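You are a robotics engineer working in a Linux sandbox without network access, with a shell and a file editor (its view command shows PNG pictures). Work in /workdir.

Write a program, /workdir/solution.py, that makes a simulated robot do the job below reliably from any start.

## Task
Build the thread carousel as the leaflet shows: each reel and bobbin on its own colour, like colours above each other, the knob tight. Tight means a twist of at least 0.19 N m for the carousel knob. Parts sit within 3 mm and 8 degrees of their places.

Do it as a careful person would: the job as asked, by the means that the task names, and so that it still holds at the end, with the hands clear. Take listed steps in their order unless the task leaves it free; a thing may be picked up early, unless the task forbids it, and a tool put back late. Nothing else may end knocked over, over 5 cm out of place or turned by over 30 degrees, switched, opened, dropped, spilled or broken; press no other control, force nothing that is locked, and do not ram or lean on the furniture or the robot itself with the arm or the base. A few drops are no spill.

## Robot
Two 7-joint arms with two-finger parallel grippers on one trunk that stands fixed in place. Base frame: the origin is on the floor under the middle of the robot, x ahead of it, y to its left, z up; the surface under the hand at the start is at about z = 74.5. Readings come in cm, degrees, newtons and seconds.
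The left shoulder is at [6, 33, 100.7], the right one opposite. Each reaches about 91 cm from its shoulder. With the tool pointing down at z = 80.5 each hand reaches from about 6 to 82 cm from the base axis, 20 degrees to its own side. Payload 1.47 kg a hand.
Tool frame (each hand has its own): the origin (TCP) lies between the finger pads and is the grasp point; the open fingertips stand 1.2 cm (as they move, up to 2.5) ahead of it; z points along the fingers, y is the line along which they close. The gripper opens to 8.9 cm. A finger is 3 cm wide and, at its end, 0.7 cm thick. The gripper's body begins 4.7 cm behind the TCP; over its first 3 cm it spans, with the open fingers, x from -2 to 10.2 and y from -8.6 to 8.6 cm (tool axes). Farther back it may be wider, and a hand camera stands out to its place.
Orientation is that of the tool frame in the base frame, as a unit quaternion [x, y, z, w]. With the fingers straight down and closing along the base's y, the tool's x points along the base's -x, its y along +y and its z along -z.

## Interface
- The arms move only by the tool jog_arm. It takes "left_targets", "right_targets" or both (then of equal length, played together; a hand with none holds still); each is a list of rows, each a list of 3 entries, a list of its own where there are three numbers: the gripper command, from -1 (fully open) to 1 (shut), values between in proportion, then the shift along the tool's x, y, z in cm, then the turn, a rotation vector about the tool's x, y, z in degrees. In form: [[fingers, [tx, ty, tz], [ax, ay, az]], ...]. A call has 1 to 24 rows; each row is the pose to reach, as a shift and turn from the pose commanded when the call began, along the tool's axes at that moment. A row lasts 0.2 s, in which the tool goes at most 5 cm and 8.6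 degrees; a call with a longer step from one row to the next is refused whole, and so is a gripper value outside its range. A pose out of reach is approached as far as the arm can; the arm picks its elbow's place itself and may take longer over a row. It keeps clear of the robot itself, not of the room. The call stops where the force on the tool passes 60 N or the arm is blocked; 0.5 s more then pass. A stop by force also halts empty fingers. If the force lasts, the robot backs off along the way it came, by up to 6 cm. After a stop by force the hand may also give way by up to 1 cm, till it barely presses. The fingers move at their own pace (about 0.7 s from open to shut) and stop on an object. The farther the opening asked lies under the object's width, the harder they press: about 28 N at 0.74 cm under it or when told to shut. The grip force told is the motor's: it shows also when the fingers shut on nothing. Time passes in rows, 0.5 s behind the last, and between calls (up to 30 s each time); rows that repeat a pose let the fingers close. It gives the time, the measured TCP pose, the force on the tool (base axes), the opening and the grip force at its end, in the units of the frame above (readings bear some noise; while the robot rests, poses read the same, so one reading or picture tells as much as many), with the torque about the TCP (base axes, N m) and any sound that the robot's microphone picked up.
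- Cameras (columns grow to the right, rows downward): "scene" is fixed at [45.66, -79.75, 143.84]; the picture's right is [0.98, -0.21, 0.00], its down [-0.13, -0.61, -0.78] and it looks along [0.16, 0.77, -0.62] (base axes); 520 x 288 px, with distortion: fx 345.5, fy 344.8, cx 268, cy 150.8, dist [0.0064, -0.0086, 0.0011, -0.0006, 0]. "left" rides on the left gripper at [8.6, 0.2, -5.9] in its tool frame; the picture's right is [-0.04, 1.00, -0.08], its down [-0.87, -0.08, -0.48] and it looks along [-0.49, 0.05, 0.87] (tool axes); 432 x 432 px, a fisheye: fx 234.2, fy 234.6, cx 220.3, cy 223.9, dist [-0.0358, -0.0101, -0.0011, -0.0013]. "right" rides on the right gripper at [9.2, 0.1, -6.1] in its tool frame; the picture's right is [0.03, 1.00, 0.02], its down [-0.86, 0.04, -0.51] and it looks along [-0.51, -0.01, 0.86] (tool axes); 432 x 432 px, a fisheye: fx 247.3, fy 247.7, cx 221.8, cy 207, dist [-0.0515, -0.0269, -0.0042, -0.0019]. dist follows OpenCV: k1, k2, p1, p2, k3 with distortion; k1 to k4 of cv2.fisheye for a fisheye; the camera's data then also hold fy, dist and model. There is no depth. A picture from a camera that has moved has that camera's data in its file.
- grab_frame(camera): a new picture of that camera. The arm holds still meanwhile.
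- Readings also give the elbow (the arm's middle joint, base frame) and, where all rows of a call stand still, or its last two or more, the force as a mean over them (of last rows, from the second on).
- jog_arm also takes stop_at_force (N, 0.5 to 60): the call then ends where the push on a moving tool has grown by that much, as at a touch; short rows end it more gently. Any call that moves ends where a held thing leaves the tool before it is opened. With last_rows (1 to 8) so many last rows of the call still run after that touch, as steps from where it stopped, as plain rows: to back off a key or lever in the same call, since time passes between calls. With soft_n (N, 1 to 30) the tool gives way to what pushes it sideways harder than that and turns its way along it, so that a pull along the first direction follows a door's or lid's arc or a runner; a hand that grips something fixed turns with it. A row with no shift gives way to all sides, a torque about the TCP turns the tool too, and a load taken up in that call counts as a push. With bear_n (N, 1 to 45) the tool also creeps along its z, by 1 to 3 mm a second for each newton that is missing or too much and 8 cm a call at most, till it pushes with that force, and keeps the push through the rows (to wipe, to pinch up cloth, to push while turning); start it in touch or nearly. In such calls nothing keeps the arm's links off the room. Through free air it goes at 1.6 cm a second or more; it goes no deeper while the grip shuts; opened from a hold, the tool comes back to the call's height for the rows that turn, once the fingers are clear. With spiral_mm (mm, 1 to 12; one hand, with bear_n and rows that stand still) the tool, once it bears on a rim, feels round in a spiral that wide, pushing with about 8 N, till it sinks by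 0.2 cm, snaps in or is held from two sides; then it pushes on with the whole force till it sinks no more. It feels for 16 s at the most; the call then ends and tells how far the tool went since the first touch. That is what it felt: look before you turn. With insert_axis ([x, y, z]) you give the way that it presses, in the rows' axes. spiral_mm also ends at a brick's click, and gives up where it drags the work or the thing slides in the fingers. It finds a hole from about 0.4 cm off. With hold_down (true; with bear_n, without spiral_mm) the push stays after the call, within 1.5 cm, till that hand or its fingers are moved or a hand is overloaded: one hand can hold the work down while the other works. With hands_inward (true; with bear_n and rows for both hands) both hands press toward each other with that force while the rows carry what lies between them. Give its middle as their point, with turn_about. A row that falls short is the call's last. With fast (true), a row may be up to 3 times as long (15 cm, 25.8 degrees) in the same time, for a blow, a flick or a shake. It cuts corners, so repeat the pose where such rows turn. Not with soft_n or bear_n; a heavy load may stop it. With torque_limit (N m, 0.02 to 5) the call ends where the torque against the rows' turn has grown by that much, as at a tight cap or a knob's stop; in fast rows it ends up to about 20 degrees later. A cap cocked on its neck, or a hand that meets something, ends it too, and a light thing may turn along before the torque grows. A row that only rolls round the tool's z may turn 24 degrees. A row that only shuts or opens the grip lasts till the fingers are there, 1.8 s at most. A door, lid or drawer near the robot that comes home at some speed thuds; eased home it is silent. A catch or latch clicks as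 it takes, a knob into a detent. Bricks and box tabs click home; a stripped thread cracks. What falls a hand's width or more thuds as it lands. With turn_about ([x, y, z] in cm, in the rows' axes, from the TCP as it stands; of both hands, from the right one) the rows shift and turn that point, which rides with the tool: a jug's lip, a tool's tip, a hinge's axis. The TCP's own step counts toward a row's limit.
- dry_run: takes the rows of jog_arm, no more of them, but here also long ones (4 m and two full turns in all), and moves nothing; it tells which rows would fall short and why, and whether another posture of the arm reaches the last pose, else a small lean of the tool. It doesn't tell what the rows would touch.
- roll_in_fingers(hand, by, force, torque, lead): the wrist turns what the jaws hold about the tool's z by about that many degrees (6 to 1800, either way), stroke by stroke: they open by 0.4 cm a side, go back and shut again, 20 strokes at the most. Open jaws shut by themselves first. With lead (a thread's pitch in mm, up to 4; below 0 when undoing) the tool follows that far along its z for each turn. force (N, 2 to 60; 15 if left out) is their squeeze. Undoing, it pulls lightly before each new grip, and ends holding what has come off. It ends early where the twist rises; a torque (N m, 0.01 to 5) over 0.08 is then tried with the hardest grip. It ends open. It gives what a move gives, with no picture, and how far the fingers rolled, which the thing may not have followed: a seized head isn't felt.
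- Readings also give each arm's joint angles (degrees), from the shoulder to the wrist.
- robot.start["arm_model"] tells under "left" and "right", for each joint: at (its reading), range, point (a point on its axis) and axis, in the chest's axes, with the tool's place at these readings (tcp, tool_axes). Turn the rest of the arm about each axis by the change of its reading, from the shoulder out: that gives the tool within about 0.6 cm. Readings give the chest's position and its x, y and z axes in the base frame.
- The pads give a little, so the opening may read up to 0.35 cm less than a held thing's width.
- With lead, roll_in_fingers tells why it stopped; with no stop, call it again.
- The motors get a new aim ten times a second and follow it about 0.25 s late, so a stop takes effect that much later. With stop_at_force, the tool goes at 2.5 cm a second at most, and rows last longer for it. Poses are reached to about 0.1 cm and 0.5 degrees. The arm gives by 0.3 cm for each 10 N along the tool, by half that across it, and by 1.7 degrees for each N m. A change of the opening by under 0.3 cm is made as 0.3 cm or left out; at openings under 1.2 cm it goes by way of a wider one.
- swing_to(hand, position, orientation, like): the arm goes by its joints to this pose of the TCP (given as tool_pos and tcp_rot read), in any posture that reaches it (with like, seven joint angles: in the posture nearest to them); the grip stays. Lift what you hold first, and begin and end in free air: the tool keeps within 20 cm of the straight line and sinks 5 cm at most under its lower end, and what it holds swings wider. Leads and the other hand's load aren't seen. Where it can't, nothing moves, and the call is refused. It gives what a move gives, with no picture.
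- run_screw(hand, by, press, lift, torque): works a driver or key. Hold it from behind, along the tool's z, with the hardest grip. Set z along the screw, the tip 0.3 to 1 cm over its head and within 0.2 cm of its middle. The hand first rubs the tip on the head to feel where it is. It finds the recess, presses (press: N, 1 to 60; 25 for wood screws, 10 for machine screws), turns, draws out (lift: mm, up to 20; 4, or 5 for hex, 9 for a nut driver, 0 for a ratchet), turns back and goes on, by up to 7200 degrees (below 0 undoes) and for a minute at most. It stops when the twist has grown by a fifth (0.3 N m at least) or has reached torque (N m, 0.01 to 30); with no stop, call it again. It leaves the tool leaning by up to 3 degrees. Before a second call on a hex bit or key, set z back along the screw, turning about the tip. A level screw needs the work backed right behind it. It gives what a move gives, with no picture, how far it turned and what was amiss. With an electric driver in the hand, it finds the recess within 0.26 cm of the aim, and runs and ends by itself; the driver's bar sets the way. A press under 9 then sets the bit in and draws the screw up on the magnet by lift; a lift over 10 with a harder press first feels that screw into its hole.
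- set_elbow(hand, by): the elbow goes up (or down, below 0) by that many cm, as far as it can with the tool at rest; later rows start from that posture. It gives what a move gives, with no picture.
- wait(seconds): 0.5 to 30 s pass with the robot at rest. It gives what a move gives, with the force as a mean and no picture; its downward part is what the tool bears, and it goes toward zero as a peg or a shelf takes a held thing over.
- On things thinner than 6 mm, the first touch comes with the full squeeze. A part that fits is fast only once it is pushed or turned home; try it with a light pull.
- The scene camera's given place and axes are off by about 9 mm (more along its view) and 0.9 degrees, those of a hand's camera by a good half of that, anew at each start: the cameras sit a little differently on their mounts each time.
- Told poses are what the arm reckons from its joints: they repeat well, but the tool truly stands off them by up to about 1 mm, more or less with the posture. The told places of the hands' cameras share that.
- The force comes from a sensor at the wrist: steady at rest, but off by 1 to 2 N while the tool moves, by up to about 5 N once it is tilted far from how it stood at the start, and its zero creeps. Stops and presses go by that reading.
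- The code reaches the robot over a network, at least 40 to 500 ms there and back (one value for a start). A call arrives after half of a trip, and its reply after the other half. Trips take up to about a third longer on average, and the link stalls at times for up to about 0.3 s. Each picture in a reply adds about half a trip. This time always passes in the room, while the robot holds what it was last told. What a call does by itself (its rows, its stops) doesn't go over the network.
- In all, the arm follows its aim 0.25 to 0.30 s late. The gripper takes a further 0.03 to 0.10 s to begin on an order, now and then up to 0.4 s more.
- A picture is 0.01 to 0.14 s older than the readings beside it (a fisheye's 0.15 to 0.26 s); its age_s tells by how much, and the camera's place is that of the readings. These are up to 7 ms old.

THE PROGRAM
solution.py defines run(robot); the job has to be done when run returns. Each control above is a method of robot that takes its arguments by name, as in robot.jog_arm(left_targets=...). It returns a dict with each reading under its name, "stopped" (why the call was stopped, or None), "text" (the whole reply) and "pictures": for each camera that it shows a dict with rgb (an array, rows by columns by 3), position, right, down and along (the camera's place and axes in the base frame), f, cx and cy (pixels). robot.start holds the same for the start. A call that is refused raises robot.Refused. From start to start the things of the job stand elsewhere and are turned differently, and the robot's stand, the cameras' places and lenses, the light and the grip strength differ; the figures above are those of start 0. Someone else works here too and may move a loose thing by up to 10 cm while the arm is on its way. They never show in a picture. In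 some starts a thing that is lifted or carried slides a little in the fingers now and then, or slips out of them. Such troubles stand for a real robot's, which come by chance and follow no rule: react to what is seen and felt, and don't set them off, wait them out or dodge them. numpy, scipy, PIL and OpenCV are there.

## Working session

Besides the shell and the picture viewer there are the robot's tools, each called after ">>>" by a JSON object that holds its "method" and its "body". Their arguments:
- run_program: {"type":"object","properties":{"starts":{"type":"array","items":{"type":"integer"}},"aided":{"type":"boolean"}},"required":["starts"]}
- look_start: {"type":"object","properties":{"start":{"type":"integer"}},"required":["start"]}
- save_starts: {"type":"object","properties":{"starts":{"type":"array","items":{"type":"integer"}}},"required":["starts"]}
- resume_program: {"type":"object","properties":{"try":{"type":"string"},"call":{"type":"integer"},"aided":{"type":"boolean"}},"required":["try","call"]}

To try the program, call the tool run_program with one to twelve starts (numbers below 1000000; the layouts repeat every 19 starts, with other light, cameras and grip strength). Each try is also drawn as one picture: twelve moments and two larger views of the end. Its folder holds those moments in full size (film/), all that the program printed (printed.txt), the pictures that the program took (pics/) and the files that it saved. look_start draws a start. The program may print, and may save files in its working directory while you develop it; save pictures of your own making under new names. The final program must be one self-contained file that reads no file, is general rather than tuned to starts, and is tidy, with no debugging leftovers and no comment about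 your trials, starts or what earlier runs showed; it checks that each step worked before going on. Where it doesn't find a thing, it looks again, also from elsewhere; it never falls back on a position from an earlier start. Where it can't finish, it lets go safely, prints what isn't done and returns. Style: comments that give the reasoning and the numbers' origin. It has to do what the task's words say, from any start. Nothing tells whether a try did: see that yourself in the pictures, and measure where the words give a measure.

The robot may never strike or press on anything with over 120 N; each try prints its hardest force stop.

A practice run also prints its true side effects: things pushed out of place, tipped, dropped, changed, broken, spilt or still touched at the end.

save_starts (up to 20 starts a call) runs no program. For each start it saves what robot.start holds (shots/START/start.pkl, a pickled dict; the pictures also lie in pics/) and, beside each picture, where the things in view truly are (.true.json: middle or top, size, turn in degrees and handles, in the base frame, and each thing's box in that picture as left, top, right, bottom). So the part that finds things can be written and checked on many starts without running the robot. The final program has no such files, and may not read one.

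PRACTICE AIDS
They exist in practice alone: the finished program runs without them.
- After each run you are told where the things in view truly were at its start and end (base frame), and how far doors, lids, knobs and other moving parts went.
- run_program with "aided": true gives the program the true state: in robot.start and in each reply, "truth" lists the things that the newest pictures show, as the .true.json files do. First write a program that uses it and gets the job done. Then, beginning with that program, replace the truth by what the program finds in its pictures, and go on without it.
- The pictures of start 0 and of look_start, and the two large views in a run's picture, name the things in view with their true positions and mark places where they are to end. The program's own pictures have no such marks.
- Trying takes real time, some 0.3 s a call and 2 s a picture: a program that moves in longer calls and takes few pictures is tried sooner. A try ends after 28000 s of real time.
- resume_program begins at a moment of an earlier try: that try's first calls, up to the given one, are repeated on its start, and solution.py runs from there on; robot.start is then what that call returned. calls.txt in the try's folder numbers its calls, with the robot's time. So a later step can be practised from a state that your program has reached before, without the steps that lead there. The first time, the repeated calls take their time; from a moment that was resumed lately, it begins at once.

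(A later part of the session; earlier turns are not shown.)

```bash
cd /workdir && ls -la . src dev runs && cat src/a_geometry.py src/b_parts.py
```

```text
.:
total 68
drwxr-xr-x  9 agent agent  4096 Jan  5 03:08 .
drwxr-xr-x 22 root  root   4096 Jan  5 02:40 ..
drwxr-xr-x  2 agent agent  4096 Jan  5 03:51 dev
drwxr-xr-x  2 agent agent  4096 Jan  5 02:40 pics
drwxr-xr-x  9 agent agent  4096 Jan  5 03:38 runs
drwxr-xr-x 22 agent agent  4096 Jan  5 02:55 shots
-rw-r--r--  1 agent agent 30387 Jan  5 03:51 solution.py
drwxr-xr-x  2 agent agent  4096 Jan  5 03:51 src
drwxr-xr-x  3 agent agent  4096 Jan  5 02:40 start0
drwxr-xr-x  2 agent agent  4096 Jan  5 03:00 view

dev:
total 56
drwxr-xr-x 2 agent agent 4096 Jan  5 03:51 .
drwxr-xr-x 9 agent agent 4096 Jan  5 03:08 ..
-rw-r--r-- 1 agent agent  389 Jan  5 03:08 cal0.pkl
-rw-r--r-- 1 agent agent 1279 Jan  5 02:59 e1.py
-rw-r--r-- 1 agent agent 2195 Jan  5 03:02 e2.py
-rw-r--r-- 1 agent agent 3616 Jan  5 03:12 e3.py
-rw-r--r-- 1 agent agent 1387 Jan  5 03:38 e4.py
-rw-r--r-- 1 agent agent 1856 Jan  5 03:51 e5.py
-rw-r--r-- 1 agent agent 2056 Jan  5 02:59 lib0.py
-rw-r--r-- 1 agent agent 3428 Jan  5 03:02 lib1.py
-rw-r--r-- 1 agent agent  640 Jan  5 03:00 mont.py
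-rw-r--r-- 1 agent agent  634 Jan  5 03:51 rec.py
-rw-r--r-- 1 agent agent 3107 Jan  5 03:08 t_base.py
-rw-r--r-- 1 agent agent 1598 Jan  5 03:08 v0.py

runs:
total 36
drwxr-xr-x 9 agent agent 4096 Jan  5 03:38 .
drwxr-xr-x 9 agent agent 4096 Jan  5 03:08 ..
drwxr-xr-x 3 agent agent 4096 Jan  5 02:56 002_start0
drwxr-xr-x 4 agent agent 4096 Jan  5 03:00 003_start0
drwxr-xr-x 4 agent agent 4096 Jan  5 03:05 004_start0
drwxr-xr-x 4 agent agent 4096 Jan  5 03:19 005_start0
drwxr-xr-x 4 agent agent 4096 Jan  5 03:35 006_start0
drwxr-xr-x 4 agent agent 4096 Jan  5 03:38 007_start0
drwxr-xr-x 4 agent agent 4096 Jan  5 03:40 008_start0

src:
total 44
drwxr-xr-x 2 agent agent  4096 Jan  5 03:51 .
drwxr-xr-x 9 agent agent  4096 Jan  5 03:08 ..
-rw-r--r-- 1 agent agent  3543 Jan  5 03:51 a_geometry.py
-rw-r--r-- 1 agent agent  6136 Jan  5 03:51 b_parts.py
-rw-r--r-- 1 agent agent 13310 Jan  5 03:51 c_vision.py
-rw-r--r-- 1 agent agent  4908 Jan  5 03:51 e_arm.py
import numpy as np
import cv2
from scipy.optimize import least_squares, linear_sum_assignment
from scipy.spatial.transform import Rotation

# ---------------------------------------------------------------------------
# Geometry. Lengths are in cm, angles in degrees, all in the base frame.
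# ---------------------------------------------------------------------------

UP = np.array([0.0, 0.0, 1.0])
norm = np.linalg.norm


def turn(rotvec):
    return Rotation.from_rotvec(rotvec, degrees=True).as_matrix()


def rotvec_of(matrix):
    return Rotation.from_matrix(matrix).as_rotvec(degrees=True)


def wrap(angle):
    return (angle + 180.0) % 360.0 - 180.0


def unit(v):
    return v / (norm(v, axis=-1, keepdims=True) + 1e-12)


def level(angle):
    """Level unit vector(s) at the given bearing(s)."""
    a = np.radians(angle)
    return np.stack([np.cos(a), np.sin(a), 0.0 * a], axis=-1)


def bearing(v):
    return float(np.degrees(np.arctan2(v[1], v[0])))


def at_height(p, z):
    return np.array([p[0], p[1], z], float)


def gap(p, q):
    """Level distance."""
    return norm((np.asarray(p) - q)[..., :2], axis=-1)


def swing(a, b):
    """The shortest turn that takes the unit vector a to b."""
    axis = np.cross(a, b)
    return turn(unit(axis) * np.degrees(np.arctan2(norm(axis), a @ b)))


def tool_axes(heading, lean=0.0):
    """Fingers down and jaws level. The camera stands out toward `heading`;
    a positive `lean` raises the camera and moves the wrist the other way."""
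    return turn(heading * UP) @ turn([0, -lean, 0]) @ np.diag([1.0, -1.0, -1.0])


def split_axes(axes):
    """A tool orientation as its heading and the tilt (a level rotation vector) on top of it."""
    tilt = swing(-UP, axes[:, 2])
    return bearing((tilt.T @ axes)[:, 0]), rotvec_of(tilt)


# ---------------------------------------------------------------------------
# The hand's shape, from the robot's description and one hand's pictures of the other
# ---------------------------------------------------------------------------

OPEN = 8.9


def fingertip(opening):
    """How far the fingertips stand ahead of the TCP. They swing on 5.5 cm links,
    which gives the stated 1.2 cm when open and 2.5 cm when nearly shut."""
    return float(np.sqrt(5.5 ** 2 - (opening / 2 - 0.9) ** 2) - 3.0)


def hand_boxes(opening):
    """The hand as boxes [low corner, high corner] in the tool frame."""
    tip, half = fingertip(opening), opening / 2
    boxes = []
    for thick, back, front in ((0.7, tip - 1.3, tip),              # fingertips
                               (1.3, tip - 4.0, tip - 1.3),        # fingers
                               (4.6, -7.0, tip - 4.0)):            # links
        boxes.append([[-1.6, half, back], [1.6, half + thick, front]])
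        boxes.append([[-1.6, -half - thick, back], [1.6, -half, front]])
    boxes += [[[-2.6, -5.4, -8.0], [3.6, 5.4, -4.7]],              # palm
              [[-3.6, -5.4, -20.0], [3.9, 5.4, -8.0]],             # body
              [[-5.8, -1.8, -12.0], [-3.0, 1.8, -8.2]],            # box on its back
              [[3.6, -1.2, -13.0], [7.0, 1.2, -9.0]],              # camera's strut
              [[7.0, -2.5, -10.3], [11.8, 2.5, -5.8]]]             # camera
    return np.array(boxes)


def box_distance(points, boxes):
    """Distance of each point (rows) from each box (columns); below 0 inside."""
    out = np.maximum(boxes[:, 0] - points[:, None], points[:, None] - boxes[:, 1])
    return norm(np.maximum(out, 0), axis=2) + np.minimum(out.max(axis=2), 0)


# ---------------------------------------------------------------------------
# The kit. Sizes are measured from calibrated pictures and the jaws' readings; all
# parts of one kit share one scale, which is measured on the base.
# ---------------------------------------------------------------------------

# Hues of the threads in white light; black has none.
HUES = {"red": 357, "orange": 23, "yellow": 49, "green": 128, "blue": 215, "purple": 273, "black": None}
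COLOURS = list(HUES)
SPOT_ANGLES = np.arange(7) * 360.0 / 7
BOARD = 0.8         # thickness of the two boards that the parts are laid out on
PLATE = {"base": 1.5, "deck": 0.8}
PEG_TOP = {"base": 4.5, "deck": 2.2}
SHOULDER = 11.0     # the post is square up to here and round above
POST_TOP = 15.1


class Shape:
    """A round part, with heights counted from its foot.
    solids: cylinders (from, to, radius); rings: visible circles (height, radius), of which
    the first ones that share a height make up the face that is searched for;
    spots: (radius of their circle, radius of one) for the two plates."""

    def __init__(self, name, solids, rings, spots=None):
        self.name, self.spots = name, spots
        self.solids, self.rings = np.array(solids, float), np.array(rings, float)


BASE = Shape("base", [(0, 1.5, 8.1), (1.5, POST_TOP, 0.65)], [(1.5, 8.05)], (5.6, 1.97))
DECK = Shape("deck", [(0, 0.8, 6.2), (0.8, 2.4, 1.55)], [(0.8, 6.2), (2.4, 1.5)], (4.4, 1.36))
SPACER = Shape("spacer", [(0, 7.5, 1.35)], [(7.5, 1.33), (7.5, 0.8), (0, 1.33)])
REEL = Shape("reel", [(0, 4.35, 1.45)], [(4.35, 1.48), (4.35, 0.4), (4.05, 1.48), (0.3, 1.46)])
BOBBIN = Shape("bobbin", [(0, 1.13, 1.0)], [(1.13, 1.02), (1.13, 0.32), (0, 1.02)])
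DISH = Shape("dish", [(0, 1.05, 2.6)], [(1.05, 2.58), (0, 2.6)])
CUSHION = Shape("cushion", [(0.5, 1.6, 2.15)], [(1.6, 2.15), (2.2, 0.43), (0.5, 2.15)])
KNOB = Shape("knob", [(0.5, 1.4, 1.4)], [(1.4, 1.4), (1.8, 0.4), (0.5, 1.4)])


class Thing:
    """One part: its middle `p`, its axes `R` (z along the bore) and its colour."""

    def __init__(self, shape, scale, p, R=None, colour=None):
        self.shape, self.scale, self.colour = shape, scale, colour
        self.p, self.R = np.array(p, float), np.eye(3) if R is None else R
        self.height = scale * max(shape.solids[:, 1].max(), shape.rings[:, 0].max())
        self.radius = scale * shape.solids[:, 2].max()
        self.score = 0.0

    def __str__(self):
        return f"{self.colour} {self.shape.name}" if self.colour else self.shape.name

    def posed(self, p, R=None):
        return Thing(self.shape, self.scale, p, self.R if R is None else R, self.colour)

    @property
    def axis(self):
        return self.R[:, 2]

    @property
    def tilt(self):
        return float(np.degrees(np.arccos(np.clip(self.axis[2], -1, 1))))

    def along(self, height):
        """The point of the axis at an (unscaled) height over the foot."""
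        return self.p + self.axis * (height * self.scale - self.height / 2)

    def spots(self):
        ring = self.shape.spots[0] * self.scale * level(SPOT_ANGLES) @ self.R.T
        return self.along(PLATE[self.shape.name]) + ring

    def cylinders(self):
        """(foot, length, radius) of each solid, pegs included."""
        out = [(self.along(a), (b - a) * self.scale, r * self.scale) for a, b, r in self.shape.solids]
        if self.shape.spots:
            length = (PEG_TOP[self.shape.name] - PLATE[self.shape.name]) * self.scale
            out += [(spot, length, 0.4) for spot in self.spots()]
        return out

    def hides(self, eye, points, grow):
        """Which points this part, grown by `grow`, hides from the eye."""
        hidden = np.zeros(len(points), bool)
        d = (points - eye) @ self.R
        a = d[:, 0] ** 2 + d[:, 1] ** 2 + 1e-12
        dz = np.where(np.abs(d[:, 2]) < 1e-9, 1e-9, d[:, 2])
        for foot, length, radius in self.cylinders():
            o = (eye - foot) @ self.R
            b = d[:, :2] @ o[:2]
            disc = b * b - a * (o[:2] @ o[:2] - (radius + grow) ** 2)
            root = np.sqrt(np.maximum(disc, 0))
            ends = np.array([(-grow - o[2]) / dz, (length + grow - o[2]) / dz])
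            enter = np.maximum((-b - root) / a, ends.min(axis=0))
            leave = np.minimum((-b + root) / a, ends.max(axis=0))
            hidden |= (disc > 0) & (enter < leave) & (enter < 1) & (leave > 0)
        return hidden

    def outline(self, eye):
        """Points and tangents of the edges that can be seen from the eye."""
        circles = [(self.along(h), r * self.scale) for h, r in self.shape.rings]
        if self.shape.spots:
            circles += [(spot, self.shape.spots[1] * self.scale) for spot in self.spots()]
        points, tangents = [], []
        for centre, radius in circles:
            angles = np.linspace(0, 360, int(np.clip(24 * radius, 12, 36)), endpoint=False)
            points.append(centre + radius * level(angles) @ self.R.T)
            tangents.append(level(angles + 90) @ self.R.T)
        if not self.shape.spots:
            foot, length, radius = self.cylinders()[0]
            o = (eye - foot) @ self.R
            if norm(o[:2]) > 1.5 * radius:
                half = np.degrees(np.arccos(radius / norm(o[:2])))
                steps = np.linspace(0.15, 0.85, max(2, int(2.5 * length)))[:, None] * length * self.axis
                for side in (-half, half):
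                    points.append(foot + radius * self.R @ level(bearing(o) + side) + steps)
                    tangents.append(np.tile(self.axis, (len(steps), 1)))
        points, tangents = np.vstack(points), np.vstack(tangents)
        keep = ~self.hides(eye, points, -0.03)
        return points[keep], tangents[keep]

    def surface(self):
        """Points on the part, under 1.5 cm apart, to keep the hand clear of."""
        out = []
        for foot, length, radius in self.cylinders():
            ring = radius * level(np.linspace(0, 360, int(4 + 8 * radius), endpoint=False)) @ self.R.T
            out += [foot + h * self.axis + ring for h in np.linspace(0, length, 2 + int(length / 1.2))]
        return np.vstack(out)
```

```bash
cd /workdir && cat src/c_vision.py
```

```text
# ---------------------------------------------------------------------------
# Pictures
# ---------------------------------------------------------------------------

FIELD_OF_VIEW = np.radians(57)      # the fisheyes' image circle ends at 60 degrees
FLAT_SPAN, FLAT_SIZE = 1.25, 560    # the view from straight above: tan(51 degrees), pixels


def sample(image, pixels, smooth=cv2.INTER_LINEAR):
    """The image's values at pixel positions of any shape."""
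    flat = pixels.reshape(-1, 2).astype(np.float32)
    block = np.pad(flat, ((0, -len(flat) % 256 or 256), (0, 0))).reshape(-1, 256, 2)
    values = cv2.remap(image, block, None, smooth, borderMode=cv2.BORDER_REPLICATE)
    return values.reshape((-1,) + image.shape[2:])[:len(flat)].reshape(pixels.shape[:-1] + image.shape[2:])


def camera_pose(picture):
    u, _, vt = np.linalg.svd(np.array([picture["right"], picture["down"], picture["along"]], float).T)
    return np.array(picture["position"], float), u @ vt


class Mount:
    """Where a camera is told to sit in its tool frame, and by how much that is off."""

    def __init__(self, picture, tcp, axes):
        eye, R = camera_pose(picture)
        self.eye, self.R = axes.T @ (eye - tcp), axes.T @ R
        self.correct(np.zeros(6))

    def correct(self, error):
        self.error, self.twist = np.array(error), turn(error[3:])


class View:
    """One picture of a hand camera."""

    def __init__(self, picture, mount, opening):
        self.mount, self.opening = mount, opening
        self.told_eye, self.told_R = camera_pose(picture)
        self.axes = self.told_R @ mount.R.T
        self.tcp = self.told_eye - self.axes @ mount.eye
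        self.focal = np.array([picture["f"], picture.get("fy", picture["f"])])
        self.centre = np.array([picture["cx"], picture["cy"]])
        self.dist = np.array(picture["dist"], float)
        self.rgb = cv2.GaussianBlur(np.asarray(picture["rgb"], np.float32), (0, 0), 0.7)
        gx, gy = (cv2.Sobel(self.rgb, cv2.CV_32F, i, 1 - i, scale=0.125) for i in (1, 0))
        tensor = np.dstack([(gx * gx).sum(2), (gx * gy).sum(2), (gy * gy).sum(2)])
        energy = tensor[..., 0] + tensor[..., 2]
        # Most of a picture is plain table, so the median gradient is the grain.
        self.grain = float(np.sqrt(np.median(energy[60:-60, 60:-60]))) + 0.3
        # Scaled by the surrounding contrast, a faint edge counts nearly as much as a strong one.
        self.edges = tensor / (1.6 * cv2.GaussianBlur(energy, (0, 0), 1.8) + 6 * self.grain ** 2)[..., None]

    @property
    def eye(self):
        return self.told_eye + self.told_R @ self.mount.error[:3]

    @property
    def R(self):
        return self.told_R @ self.mount.twist

    def project(self, points):
        q = (points - self.eye) @ self.R
        r = np.hypot(q[..., 0], q[..., 1]) + 1e-9
        angle = np.minimum(np.arctan2(r, q[..., 2]), 1.2)
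        bent = angle * np.polyval(np.r_[self.dist[3::-1], 1.0], angle * angle)
        return q[..., :2] * (bent / r)[..., None] * self.focal + self.centre

    def sees(self, points, margin=0.05):
        """Which points lie in the picture and are not behind the hand."""
        pixels = self.project(points)
        seen = unit(points - self.eye) @ self.R[:, 2] > np.cos(FIELD_OF_VIEW)
        seen &= ((pixels > 3) & (pixels < np.array(self.rgb.shape[1::-1]) - 4)).all(axis=-1)
        start = (self.eye - self.tcp) @ self.axes
        inverse = 1.0 / ((points - self.eye) @ self.axes + 1e-9)
        for low, high in hand_boxes(self.opening)[:8]:
            a, b = (low - margin - start) * inverse, (high + margin - start) * inverse
            enter, leave = np.minimum(a, b).max(axis=-1), np.maximum(a, b).min(axis=-1)
            seen &= ~((enter < leave) & (enter < 1) & (leave > 0))
        return seen

    def normals(self, points, tangents):
        pixels = self.project(points)
        return pixels, unit(self.project(points + 0.01 * tangents) - pixels)[..., ::-1] * [1, -1]

    def support(self, pixels, normals):
        """About 1 where an edge runs square to the normal, 0 on plain ground, below 0 across it."""
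        xx, xy, yy = np.moveaxis(sample(self.edges, pixels), -1, 0)
        nx, ny = normals[..., 0], normals[..., 1]
        return np.clip((xx - yy) * (nx * nx - ny * ny) + 4 * xy * nx * ny, -0.3, 1.0)

    def edge_offsets(self, pixels, normals, reach):
        """How far along each normal the nearest clear edge lies (pixels), and its weight."""
        steps = np.arange(-reach - 1, reach + 1.01, 0.25)
        profile = sample(self.rgb, pixels[:, None] + steps[:, None] * normals[:, None], cv2.INTER_CUBIC)
        slope, steps = norm(profile[:, 6:] - profile[:, :-6], axis=2) / 1.5, steps[4:-4]
        before, here, after = slope[:, :-2], slope[:, 1:-1], slope[:, 2:]
        merit = here * ((here >= before) & (here > after)) * np.exp(-(steps / reach) ** 2)
        best = np.arange(len(pixels)), merit.argmax(axis=1)
        shift = 0.5 * (before - after)[best] / np.minimum((before - 2 * here + after)[best], -1e-6)
        offsets = steps[best[1]] + 0.25 * np.clip(shift, -1, 1)
        weight = np.clip(2 * self.support(pixels + offsets[:, None] * normals, normals), 0, 1)
        return offsets, weight * (merit[best] > 0)

    def from_above(self):
        """The edges as a camera looking straight down from the same place would show them,
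        so that every level circle is a circle: cos and sin of twice their direction, and a mask."""
        t = np.linspace(-FLAT_SPAN, FLAT_SPAN, FLAT_SIZE)
        rays = np.dstack(np.meshgrid(t, t) + (-np.ones((FLAT_SIZE, FLAT_SIZE)),))
        pixels = self.project(self.eye + rays)
        mask = self.sees(self.eye + 30 * rays[2::4, 2::4], 0.5).astype(np.float32)
        mask = cv2.resize(mask, (FLAT_SIZE, FLAT_SIZE))
        xx, xy, yy = np.moveaxis(sample(self.edges, pixels), -1, 0)
        (ub, ua), (vb, va) = np.gradient(pixels[..., 0]), np.gradient(pixels[..., 1])
        aa = xx * ua * ua + 2 * xy * ua * va + yy * va * va
        bb = xx * ub * ub + 2 * xy * ub * vb + yy * vb * vb
        ab = xx * ua * ub + xy * (ua * vb + ub * va) + yy * va * vb
        strength = mask * np.minimum(xx + yy, 1.0) / (aa + bb + 1e-9)
        return np.dstack([(aa - bb) * strength, 2 * ab * strength, mask]).astype(np.float32)


def visible_outline(thing, view, others):
    points, tangents = thing.outline(view.eye)
    keep = view.sees(points)
    sight = unit(thing.p - view.eye)
    for other in others:
        reach = sum(np.hypot(t.radius, t.height / 2) for t in (thing, other))
        if norm(np.cross(other.p - view.eye, sight)) < reach:
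            keep &= ~other.hides(view.eye, points, 0.08)
    return points[keep], tangents[keep], len(points)


def match(thing, views, others=(), shifts=np.zeros((1, 3))):
    """How well the pictures' edges bear out the thing (0 to 1), for each shift of it."""
    total, count, whole = np.zeros(len(shifts)), 0, 1
    for view in views:
        points, tangents, whole = visible_outline(thing, view, others)
        if len(points):
            normals = view.normals(points, tangents)[1]
            total += view.support(view.project(points + shifts[:, None]), normals).sum(axis=1)
            count += len(points)
    # A thing that is all but hidden earns no trust from the few points that show.
    return total / max(count, 0.3 * whole)


def grid(*ranges):
    return np.stack(np.meshgrid(*ranges, indexing="ij"), axis=-1).reshape(-1, len(ranges)).astype(float)


def span(half, step):
    return np.arange(-round(half / step), round(half / step) + 1) * step


def best_shift(thing, views, others, shifts):
    scores = match(thing, views, others, shifts)
    out = thing.posed(thing.p + shifts[scores.argmax()])
    out.score = scores.max()
    return out


def fit(thing, views, others=(), slack=(0.5, 0.5, 0.5, 0.01, 0.01, 0.01), frame=np.eye(3),
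        reaches=(3, 2, 1.5, 1.5), prior=None):
    """Pull the thing's outline onto the pictures' edges. `slack` tells how far it is expected
    to be from `prior` (or from where it starts): cm along, then degrees about, the frame's axes."""
    prior = prior or thing
    stiffness = np.diag(1.0 / np.square(slack))
    for reach in reaches:
        away = np.r_[(thing.p - prior.p) @ frame, rotvec_of(thing.R @ prior.R.T) @ frame]
        lhs, rhs = stiffness.copy(), -stiffness @ away
        for view in views:
            points, tangents, _ = visible_outline(thing, view, others)
            if len(points) < 4:
                continue
            pixels, normals = view.normals(points, tangents)
            offsets, weight = view.edge_offsets(pixels, normals, reach)
            slope = np.stack([((view.project(points + 0.01 * e) - pixels) * normals).sum(axis=1) / 0.01
                              for e in np.eye(3)], axis=1)
            rows = np.hstack([slope @ frame, np.radians(np.cross(points - thing.p, slope)) @ frame])
            # Edges are good to 0.2 pixels, but neighbours err alike: count each as 0.6.
            weight = weight / (1 + (offsets / (0.4 * reach)) ** 2) / 0.6 ** 2
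            lhs += rows.T @ (rows * weight[:, None])
            rhs += rows.T @ (offsets * weight)
        step = np.linalg.solve(lhs, rhs)
        thing = thing.posed(thing.p + frame @ step[:3], turn(frame @ step[3:]) @ thing.R)
    thing.score = match(thing, views, others)[0]
    return thing


class Sweep:
    """Lays several pictures over each other on level planes. Only edges that truly lie
    at a plane's height fall together there."""

    CELL = 0.1

    def __init__(self, views, low, high):
        self.views = views
        self.flats = [view.from_above() for view in views]
        self.low = np.array(low[:2], float)
        self.size = tuple(int(n) for n in (np.array(high[:2]) - self.low) / self.CELL)

    def plane(self, z):
        total = np.zeros(self.size[::-1] + (3,), np.float32)
        for view, flat in zip(self.views, self.flats):
            zoom = (FLAT_SIZE - 1) / (2 * FLAT_SPAN) / max(view.eye[2] - z, 1.0)
            corner = (self.low - view.eye[:2]) * zoom + (FLAT_SIZE - 1) / 2
            total += cv2.warpAffine(flat, np.c_[np.eye(2) * zoom * self.CELL, corner], self.size,
                                    flags=cv2.INTER_LINEAR | cv2.WARP_INVERSE_MAP)
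        return total[..., :2] / np.maximum(total[..., 2:], min(2, len(self.views)))

    def respond(self, plane, points, normals):
        """For each cell, how well the plane shows an outline (points, normals' bearings) round it."""
        half = int(np.abs(points).max() / self.CELL) + 3
        kernel = np.zeros((2 * half + 1, 2 * half + 1, 2), np.float32)
        cells = np.round(points[:, :2] / self.CELL).astype(int) + half
        np.add.at(kernel, (cells[:, 1], cells[:, 0]), level(2 * normals)[:, :2] / len(points))
        return sum(cv2.filter2D(plane[..., i], -1, kernel[..., i], borderType=cv2.BORDER_CONSTANT) for i in (0, 1))

    def circles(self, plane, radius):
        angles = np.arange(0.0, 360.0, 2.0)
        return self.respond(plane, radius * level(angles), angles)

    def peaks(self, response, least, apart, most):
        """The strongest local maxima, as (value, xy)."""
        window = np.ones((2 * int(apart / self.CELL) + 1,) * 2, np.uint8)
        rows, cols = np.nonzero((response >= cv2.dilate(response, window)) & (response > least))
        order = np.argsort(-response[rows, cols])[:most]
        return [(response[r, c], self.low + self.CELL * np.array([c, r])) for r, c in zip(rows[order], cols[order])]

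    def value(self, response, xy):
        return sample(response, (xy - self.low) / self.CELL)


def find_plate(shape, scale, sweep, heights, tolerance):
    """The base or the deck, known by its ring of seven spots, whose size may be off by `tolerance`.
    Each pair of round spots, taken as neighbours or next but one, proposes a ring."""
    ring, radius = (scale * r for r in shape.spots)
    best, found = 0.2, None
    for z in heights:
        plane = sweep.plane(z)
        response = np.max([sweep.circles(plane, radius * (1 + k)) for k in span(tolerance, 0.04)], axis=0)
        spots = [xy for _, xy in sweep.peaks(response, 0.2, radius, 25)]
        response = cv2.dilate(response, np.ones((3, 3), np.uint8))
        for a, b, steps in ((a, b, steps) for a in spots for b in spots for steps in (1, 2)):
            half = np.pi * steps / 7
            size = norm(b - a) / 2 / np.sin(half)
            if abs(size / ring - 1) < tolerance:
                centre = (a + b) / 2 + (b - a)[::-1] * [-1, 1] / 2 / np.tan(half)
                yaw = bearing(a - centre)
                score = sweep.value(response, centre + size * level(yaw + SPOT_ANGLES)[:, :2]).mean()
                if score > best:
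                    best, found = score, (at_height(centre, z), yaw, size)
    if found is None:
        return None
    centre, yaw, size = found
    if len(sweep.views) == 1:       # one picture tells the distance by the size alone
        centre = sweep.views[0].eye + (centre - sweep.views[0].eye) * ring / size
    plate = Thing(shape, scale, centre, turn(yaw * UP))
    plate = plate.posed(2 * centre - plate.along(PLATE[shape.name]))
    return fit(plate, sweep.views, slack=(1, 1, 2, 5, 5, 5), reaches=(4, 3, 3, 2, 1.5, 1.5))
```

```bash
cd /workdir && cat src/e_arm.py dev/rec.py dev/e5.py dev/mont.py dev/v0.py
```

```text
# ---------------------------------------------------------------------------
# The arms
# ---------------------------------------------------------------------------

class Trouble(Exception):
    """A step did not work out."""


class Arm:
    # From the arm model: the wrist lies 24.7 cm behind the TCP and 7.6 cm off the tool's
    # axis, and at most 64.9 cm from the shoulder.
    WRIST_BACK, WRIST_OFF, STRETCH = 24.7, 7.6, 64.0

    def __init__(self, robot, side, state):
        self.robot, self.side, self.state = robot, side, state
        self.sign = 1 if side == "left" else -1
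        self.shoulder = np.array(robot.start["chest position"], float) + [6.0, 33.0 * self.sign, 0.0]
        self.mount = Mount(robot.start["pictures"][side], self.tcp, self.axes)
        self.asked_opening = self.opening

    def read(self, name):
        return np.array(self.state[f"{self.side}_{name}"], float)

    @property
    def tcp(self):
        return self.read("tool_pos")

    @property
    def axes(self):
        return Rotation.from_quat(self.read("tcp_rot")).as_matrix()

    @property
    def opening(self):
        return float(self.read("opening"))

    def outward(self, p):
        return bearing(p - self.shoulder)

    def wrist(self, p, axes):
        back = p - self.WRIST_BACK * axes[:, 2]
        home = self.shoulder - back
        return back + self.WRIST_OFF * unit(home - axes[:, 2] * (home @ axes[:, 2]))

    def reaches(self, p, axes):
        return 22.0 < norm(self.wrist(p, axes) - self.shoulder) < self.STRETCH

    def within_reach(self, p, axes):
        """The nearest point toward the shoulder, at the same height, that the arm reaches."""
        while norm(self.wrist(p, axes) - self.shoulder) > self.STRETCH and gap(p, self.shoulder) > 30:
            p = p - 0.25 * level(self.outward(p))
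        return p

    def roll(self, p, axes):
        """About what the last joint reads there: 0 with the camera pointing away from the shoulder."""
        return wrap(split_axes(axes)[0] - self.outward(p - self.WRIST_BACK * axes[:, 2]))

    def line(self, start, end, step=4.0):
        """Rows from one pose to another. A large turn goes the way round that the last
        joint's range (175 degrees either way) allows."""
        (p0, axes0), (p1, axes1) = start, end
        (heading0, tilt0), (heading1, tilt1) = split_axes(axes0), split_axes(axes1)
        joint = self.sign * self.read("joint angles")[6]
        roll0 = self.roll(p0, axes0)
        if norm(rotvec_of(axes0 @ self.axes.T)) < 20:
            roll0 = joint + wrap(roll0 - joint)
        spin = wrap(heading1 - heading0)
        if abs(spin) > 15 or norm(p1 - p0) > 8:
            spin += 360 * round((self.roll(p1, axes1) - roll0 - spin) / 360)
        # A row may go 5 cm and turn 8.6 degrees.
        count = int(np.ceil(max(norm(p1 - p0) / step, np.hypot(spin, norm(tilt1 - tilt0)) / 8.2, 1)))
        while True:
            rows = [(p0 + t * (p1 - p0), turn(tilt0 + t * (tilt1 - tilt0)) @ tool_axes(heading0 + t * spin))
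                    for t in np.arange(count + 1) / count]
            if all(norm(rotvec_of(a[1].T @ b[1])) < 8.3 for a, b in zip(rows, rows[1:])):
                return rows[1:]
            count += 1

    def call(self, control, **arguments):
        """Run one control; tells why it was stopped, if it was."""
        try:
            reply = getattr(self.robot, control)(**arguments)
        except self.robot.Refused as refusal:
            raise Trouble(f"{control} was refused: {refusal}")
        self.state.update(reply)
        return reply.get("stopped")

    def play(self, poses, **options):
        """Go through the poses, 24 to a call. Rows count from the measured pose, so each
        call also makes up for what the last one fell short."""
        grip = float(np.clip(1 - 2 * self.asked_opening / OPEN, -1, 1))
        for first in range(0, len(poses), 24):
            p0, axes0 = self.tcp, self.axes
            rows = [[grip, (axes0.T @ (p - p0)).tolist(), rotvec_of(axes0.T @ axes).tolist()]
                    for p, axes in poses[first:first + 24]]
            rows[0][2] = (np.array(rows[0][2]) * min(1.0, 8.5 / (norm(rows[0][2]) + 1e-9))).tolist()
            stopped = self.call("jog_arm", **{f"{self.side}_targets": rows}, **options)
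            if stopped:
                return stopped
        return None

    def move(self, p, axes=None, step=4.0, settle=1, **options):
        poses = self.line((self.tcp, self.axes), (p, self.axes if axes is None else axes), step)
        return self.play(poses + poses[-1:] * settle, **options)

    def jaws(self, opening):
        self.asked_opening = float(np.clip(opening, 0, OPEN))
        return self.play([(self.tcp, self.axes)] * 3)

    def look(self):
        picture = self.robot.grab_frame(camera=self.side)["pictures"][self.side]
        return View(picture, self.mount, self.opening)



# ---- development recorder ----
import pickle, time
np.set_printoptions(suppress=True, precision=2, linewidth=200)
SHOTS = []
def _look(self):
    r = self.robot.grab_frame(camera=self.side)
    pic = r["pictures"][self.side]
    import sys
    SHOTS.append(dict(pic=pic, side=self.side, opening=self.opening, truth=r.get('truth'), tag=sys._getframe(1).f_code.co_name + '<' + sys._getframe(2).f_code.co_name, time=self.state['time'], mount=(self.mount.eye, self.mount.R, self.mount.error.copy()), joints=self.read('joint angles')))
    v = View(pic, self.mount, self.opening); v.index = len(SHOTS) - 1
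    return v
Arm.look = _look
def run(robot):
    state = dict(robot.start)
    L, R = Arm(robot, 'left', state), Arm(robot, 'right', state)
    table = 74.6
    def park(A):
        p = np.array([30., 46 * A.sign, 105]); A.move(p, tool_axes(A.outward(p), 0), settle=0)
    def over(A, xy, h, lean=32):
        eye = np.array([*xy, table + h]); M = tool_axes(A.outward(eye), lean)
        p = A.within_reach(eye - M @ A.mount.eye, M)
        s = A.move(p, M, settle=2)
        if s or norm(A.tcp - p) > .3: print('over', xy, s, A.tcp - p, state['text'][-300:])
        return A.look()
    def cal(A, c):
        side = 1 if A.sign * A.read('joint angles')[6] > 0 else -1
        for rel, lean, h in ((130, 0, 26.5), (55, 25, 29), (0, 45, 30), (0, 15, 39), (-55, 25, 29), (-130, 0, 26.5)):
            hd = A.outward(c) + side * rel; M = tool_axes(hd, lean)
            eye = at_height(c, table + h) + level(hd) * h * np.tan(np.radians(24 - lean))
            p = A.within_reach(eye - M @ A.mount.eye, M)
            s = A.move(p, M, settle=2)
            print('cal', rel, s, A.tcp - p, A.read('joint angles'), round(A.roll(A.tcp, A.axes)))
            A.look()
    try:
        t0 = time.time()
        L.move(np.array([32., 44, 106]), tool_axes(23 + (130 if L.read('joint angles')[6] > 0 else -130)), settle=0)
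        M = tool_axes(175); R.move(np.array([56., -5, 104]), M, settle=2); v = R.look()
        b = find_plate(BASE, 1, Sweep([v], (35, -35), (95, 30)), [table + 1.5], 0.12)
        print('base', b.p, b.score)
        cal(R, b.p)
        for xy in ((45, -22), (45, -40), (60, -44), (60, -24), (74, -22), (75, -40)): over(R, xy, 29.5)
        park(R)
        cal(L, b.p)
        for xy in ((52, 14), (52, 32), (65, 36), (65, 20), (76, 10), (78, 30)): over(L, xy, 29.5)
        print('real', time.time() - t0)
    finally:
        pickle.dump(SHOTS, open('shots.pkl', 'wb'))
import pickle,sys,numpy as np,cv2
def mont(ims,out,cols=3,sc=1.4,labels=None,rot=True):
    ts=[]
    for i,im in enumerate(ims):
        im=np.ascontiguousarray(im[::-1,::-1] if rot else im)
        im=cv2.resize(im,None,fx=sc,fy=sc,interpolation=cv2.INTER_CUBIC)
        if labels: cv2.putText(im,str(labels[i]),(4,16),0,0.55,(255,255,0),1)
        ts.append(im)
    h=max(t.shape[0] for t in ts);w=max(t.shape[1] for t in ts)
    rows=(len(ts)+cols-1)//cols
    W=np.zeros((rows*h,cols*w,3),np.uint8)
    for i,t in enumerate(ts): W[(i//cols)*h:(i//cols)*h+t.shape[0],(i%cols)*w:(i%cols)*w+t.shape[1]]=t
    cv2.imwrite(out,W[...,::-1])
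import numpy as np, cv2
from scipy.spatial.transform import Rotation as Rot
class V:
    def __init__(s,pic):
        s.rgb=pic['rgb']; s.p0=np.array(pic['position'],float)
        u,_,vt=np.linalg.svd(np.array([pic['right'],pic['down'],pic['along']]).T); s.R0=u@vt
        s.f=np.array([pic['f'],pic['fy']]); s.c=np.array([pic['cx'],pic['cy']]); s.k=pic['dist']; s.set(np.zeros(6))
    def set(s,m):
        s.p=s.p0+s.R0@m[:3]; s.R=s.R0@Rot.from_rotvec(m[3:]).as_matrix()
    def project(s,P):
        q=(np.asarray(P)-s.p)@s.R; r=np.hypot(q[...,0],q[...,1])+1e-9; t=np.arctan2(r,q[...,2]); t2=t*t; k=s.k
        d=t*(1+t2*(k[0]+t2*(k[1]+t2*(k[2]+t2*k[3]))))
        return q[...,:2]*(d/r)[...,None]*s.f+s.c
    def plane(s,o,a,b,ra,rb,res,interp=cv2.INTER_CUBIC):
        A,B=np.meshgrid(np.arange(*ra,res),np.arange(*rb,res))
        uv=s.project(o+A[...,None]*a+B[...,None]*b).astype(np.float32)
        return cv2.remap(s.rgb,uv[...,0],uv[...,1],interp)
def grid(im,ra,rb,res,step=1,lab=2):
    im=np.ascontiguousarray(im); o=im.copy()
    for x in np.arange(np.ceil(ra[0]),ra[1],step):
        u=int(round((x-ra[0])/res)); cv2.line(o,(u,0),(u,im.shape[0]),(0,255,255),1)
    for y in np.arange(np.ceil(rb[0]),rb[1],step):
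        u=int(round((y-rb[0])/res)); cv2.line(o,(0,u),(im.shape[1],u),(0,255,255),1)
    im=cv2.addWeighted(im,.78,o,.22,0)
    for x in np.arange(np.ceil(ra[0]),ra[1],lab): cv2.putText(im,'%g'%x,(int((x-ra[0])/res),12),0,.4,(255,255,0),1)
    for y in np.arange(np.ceil(rb[0]),rb[1],lab): cv2.putText(im,'%g'%y,(0,int((y-rb[0])/res)),0,.4,(255,255,0),1)
    return im
```

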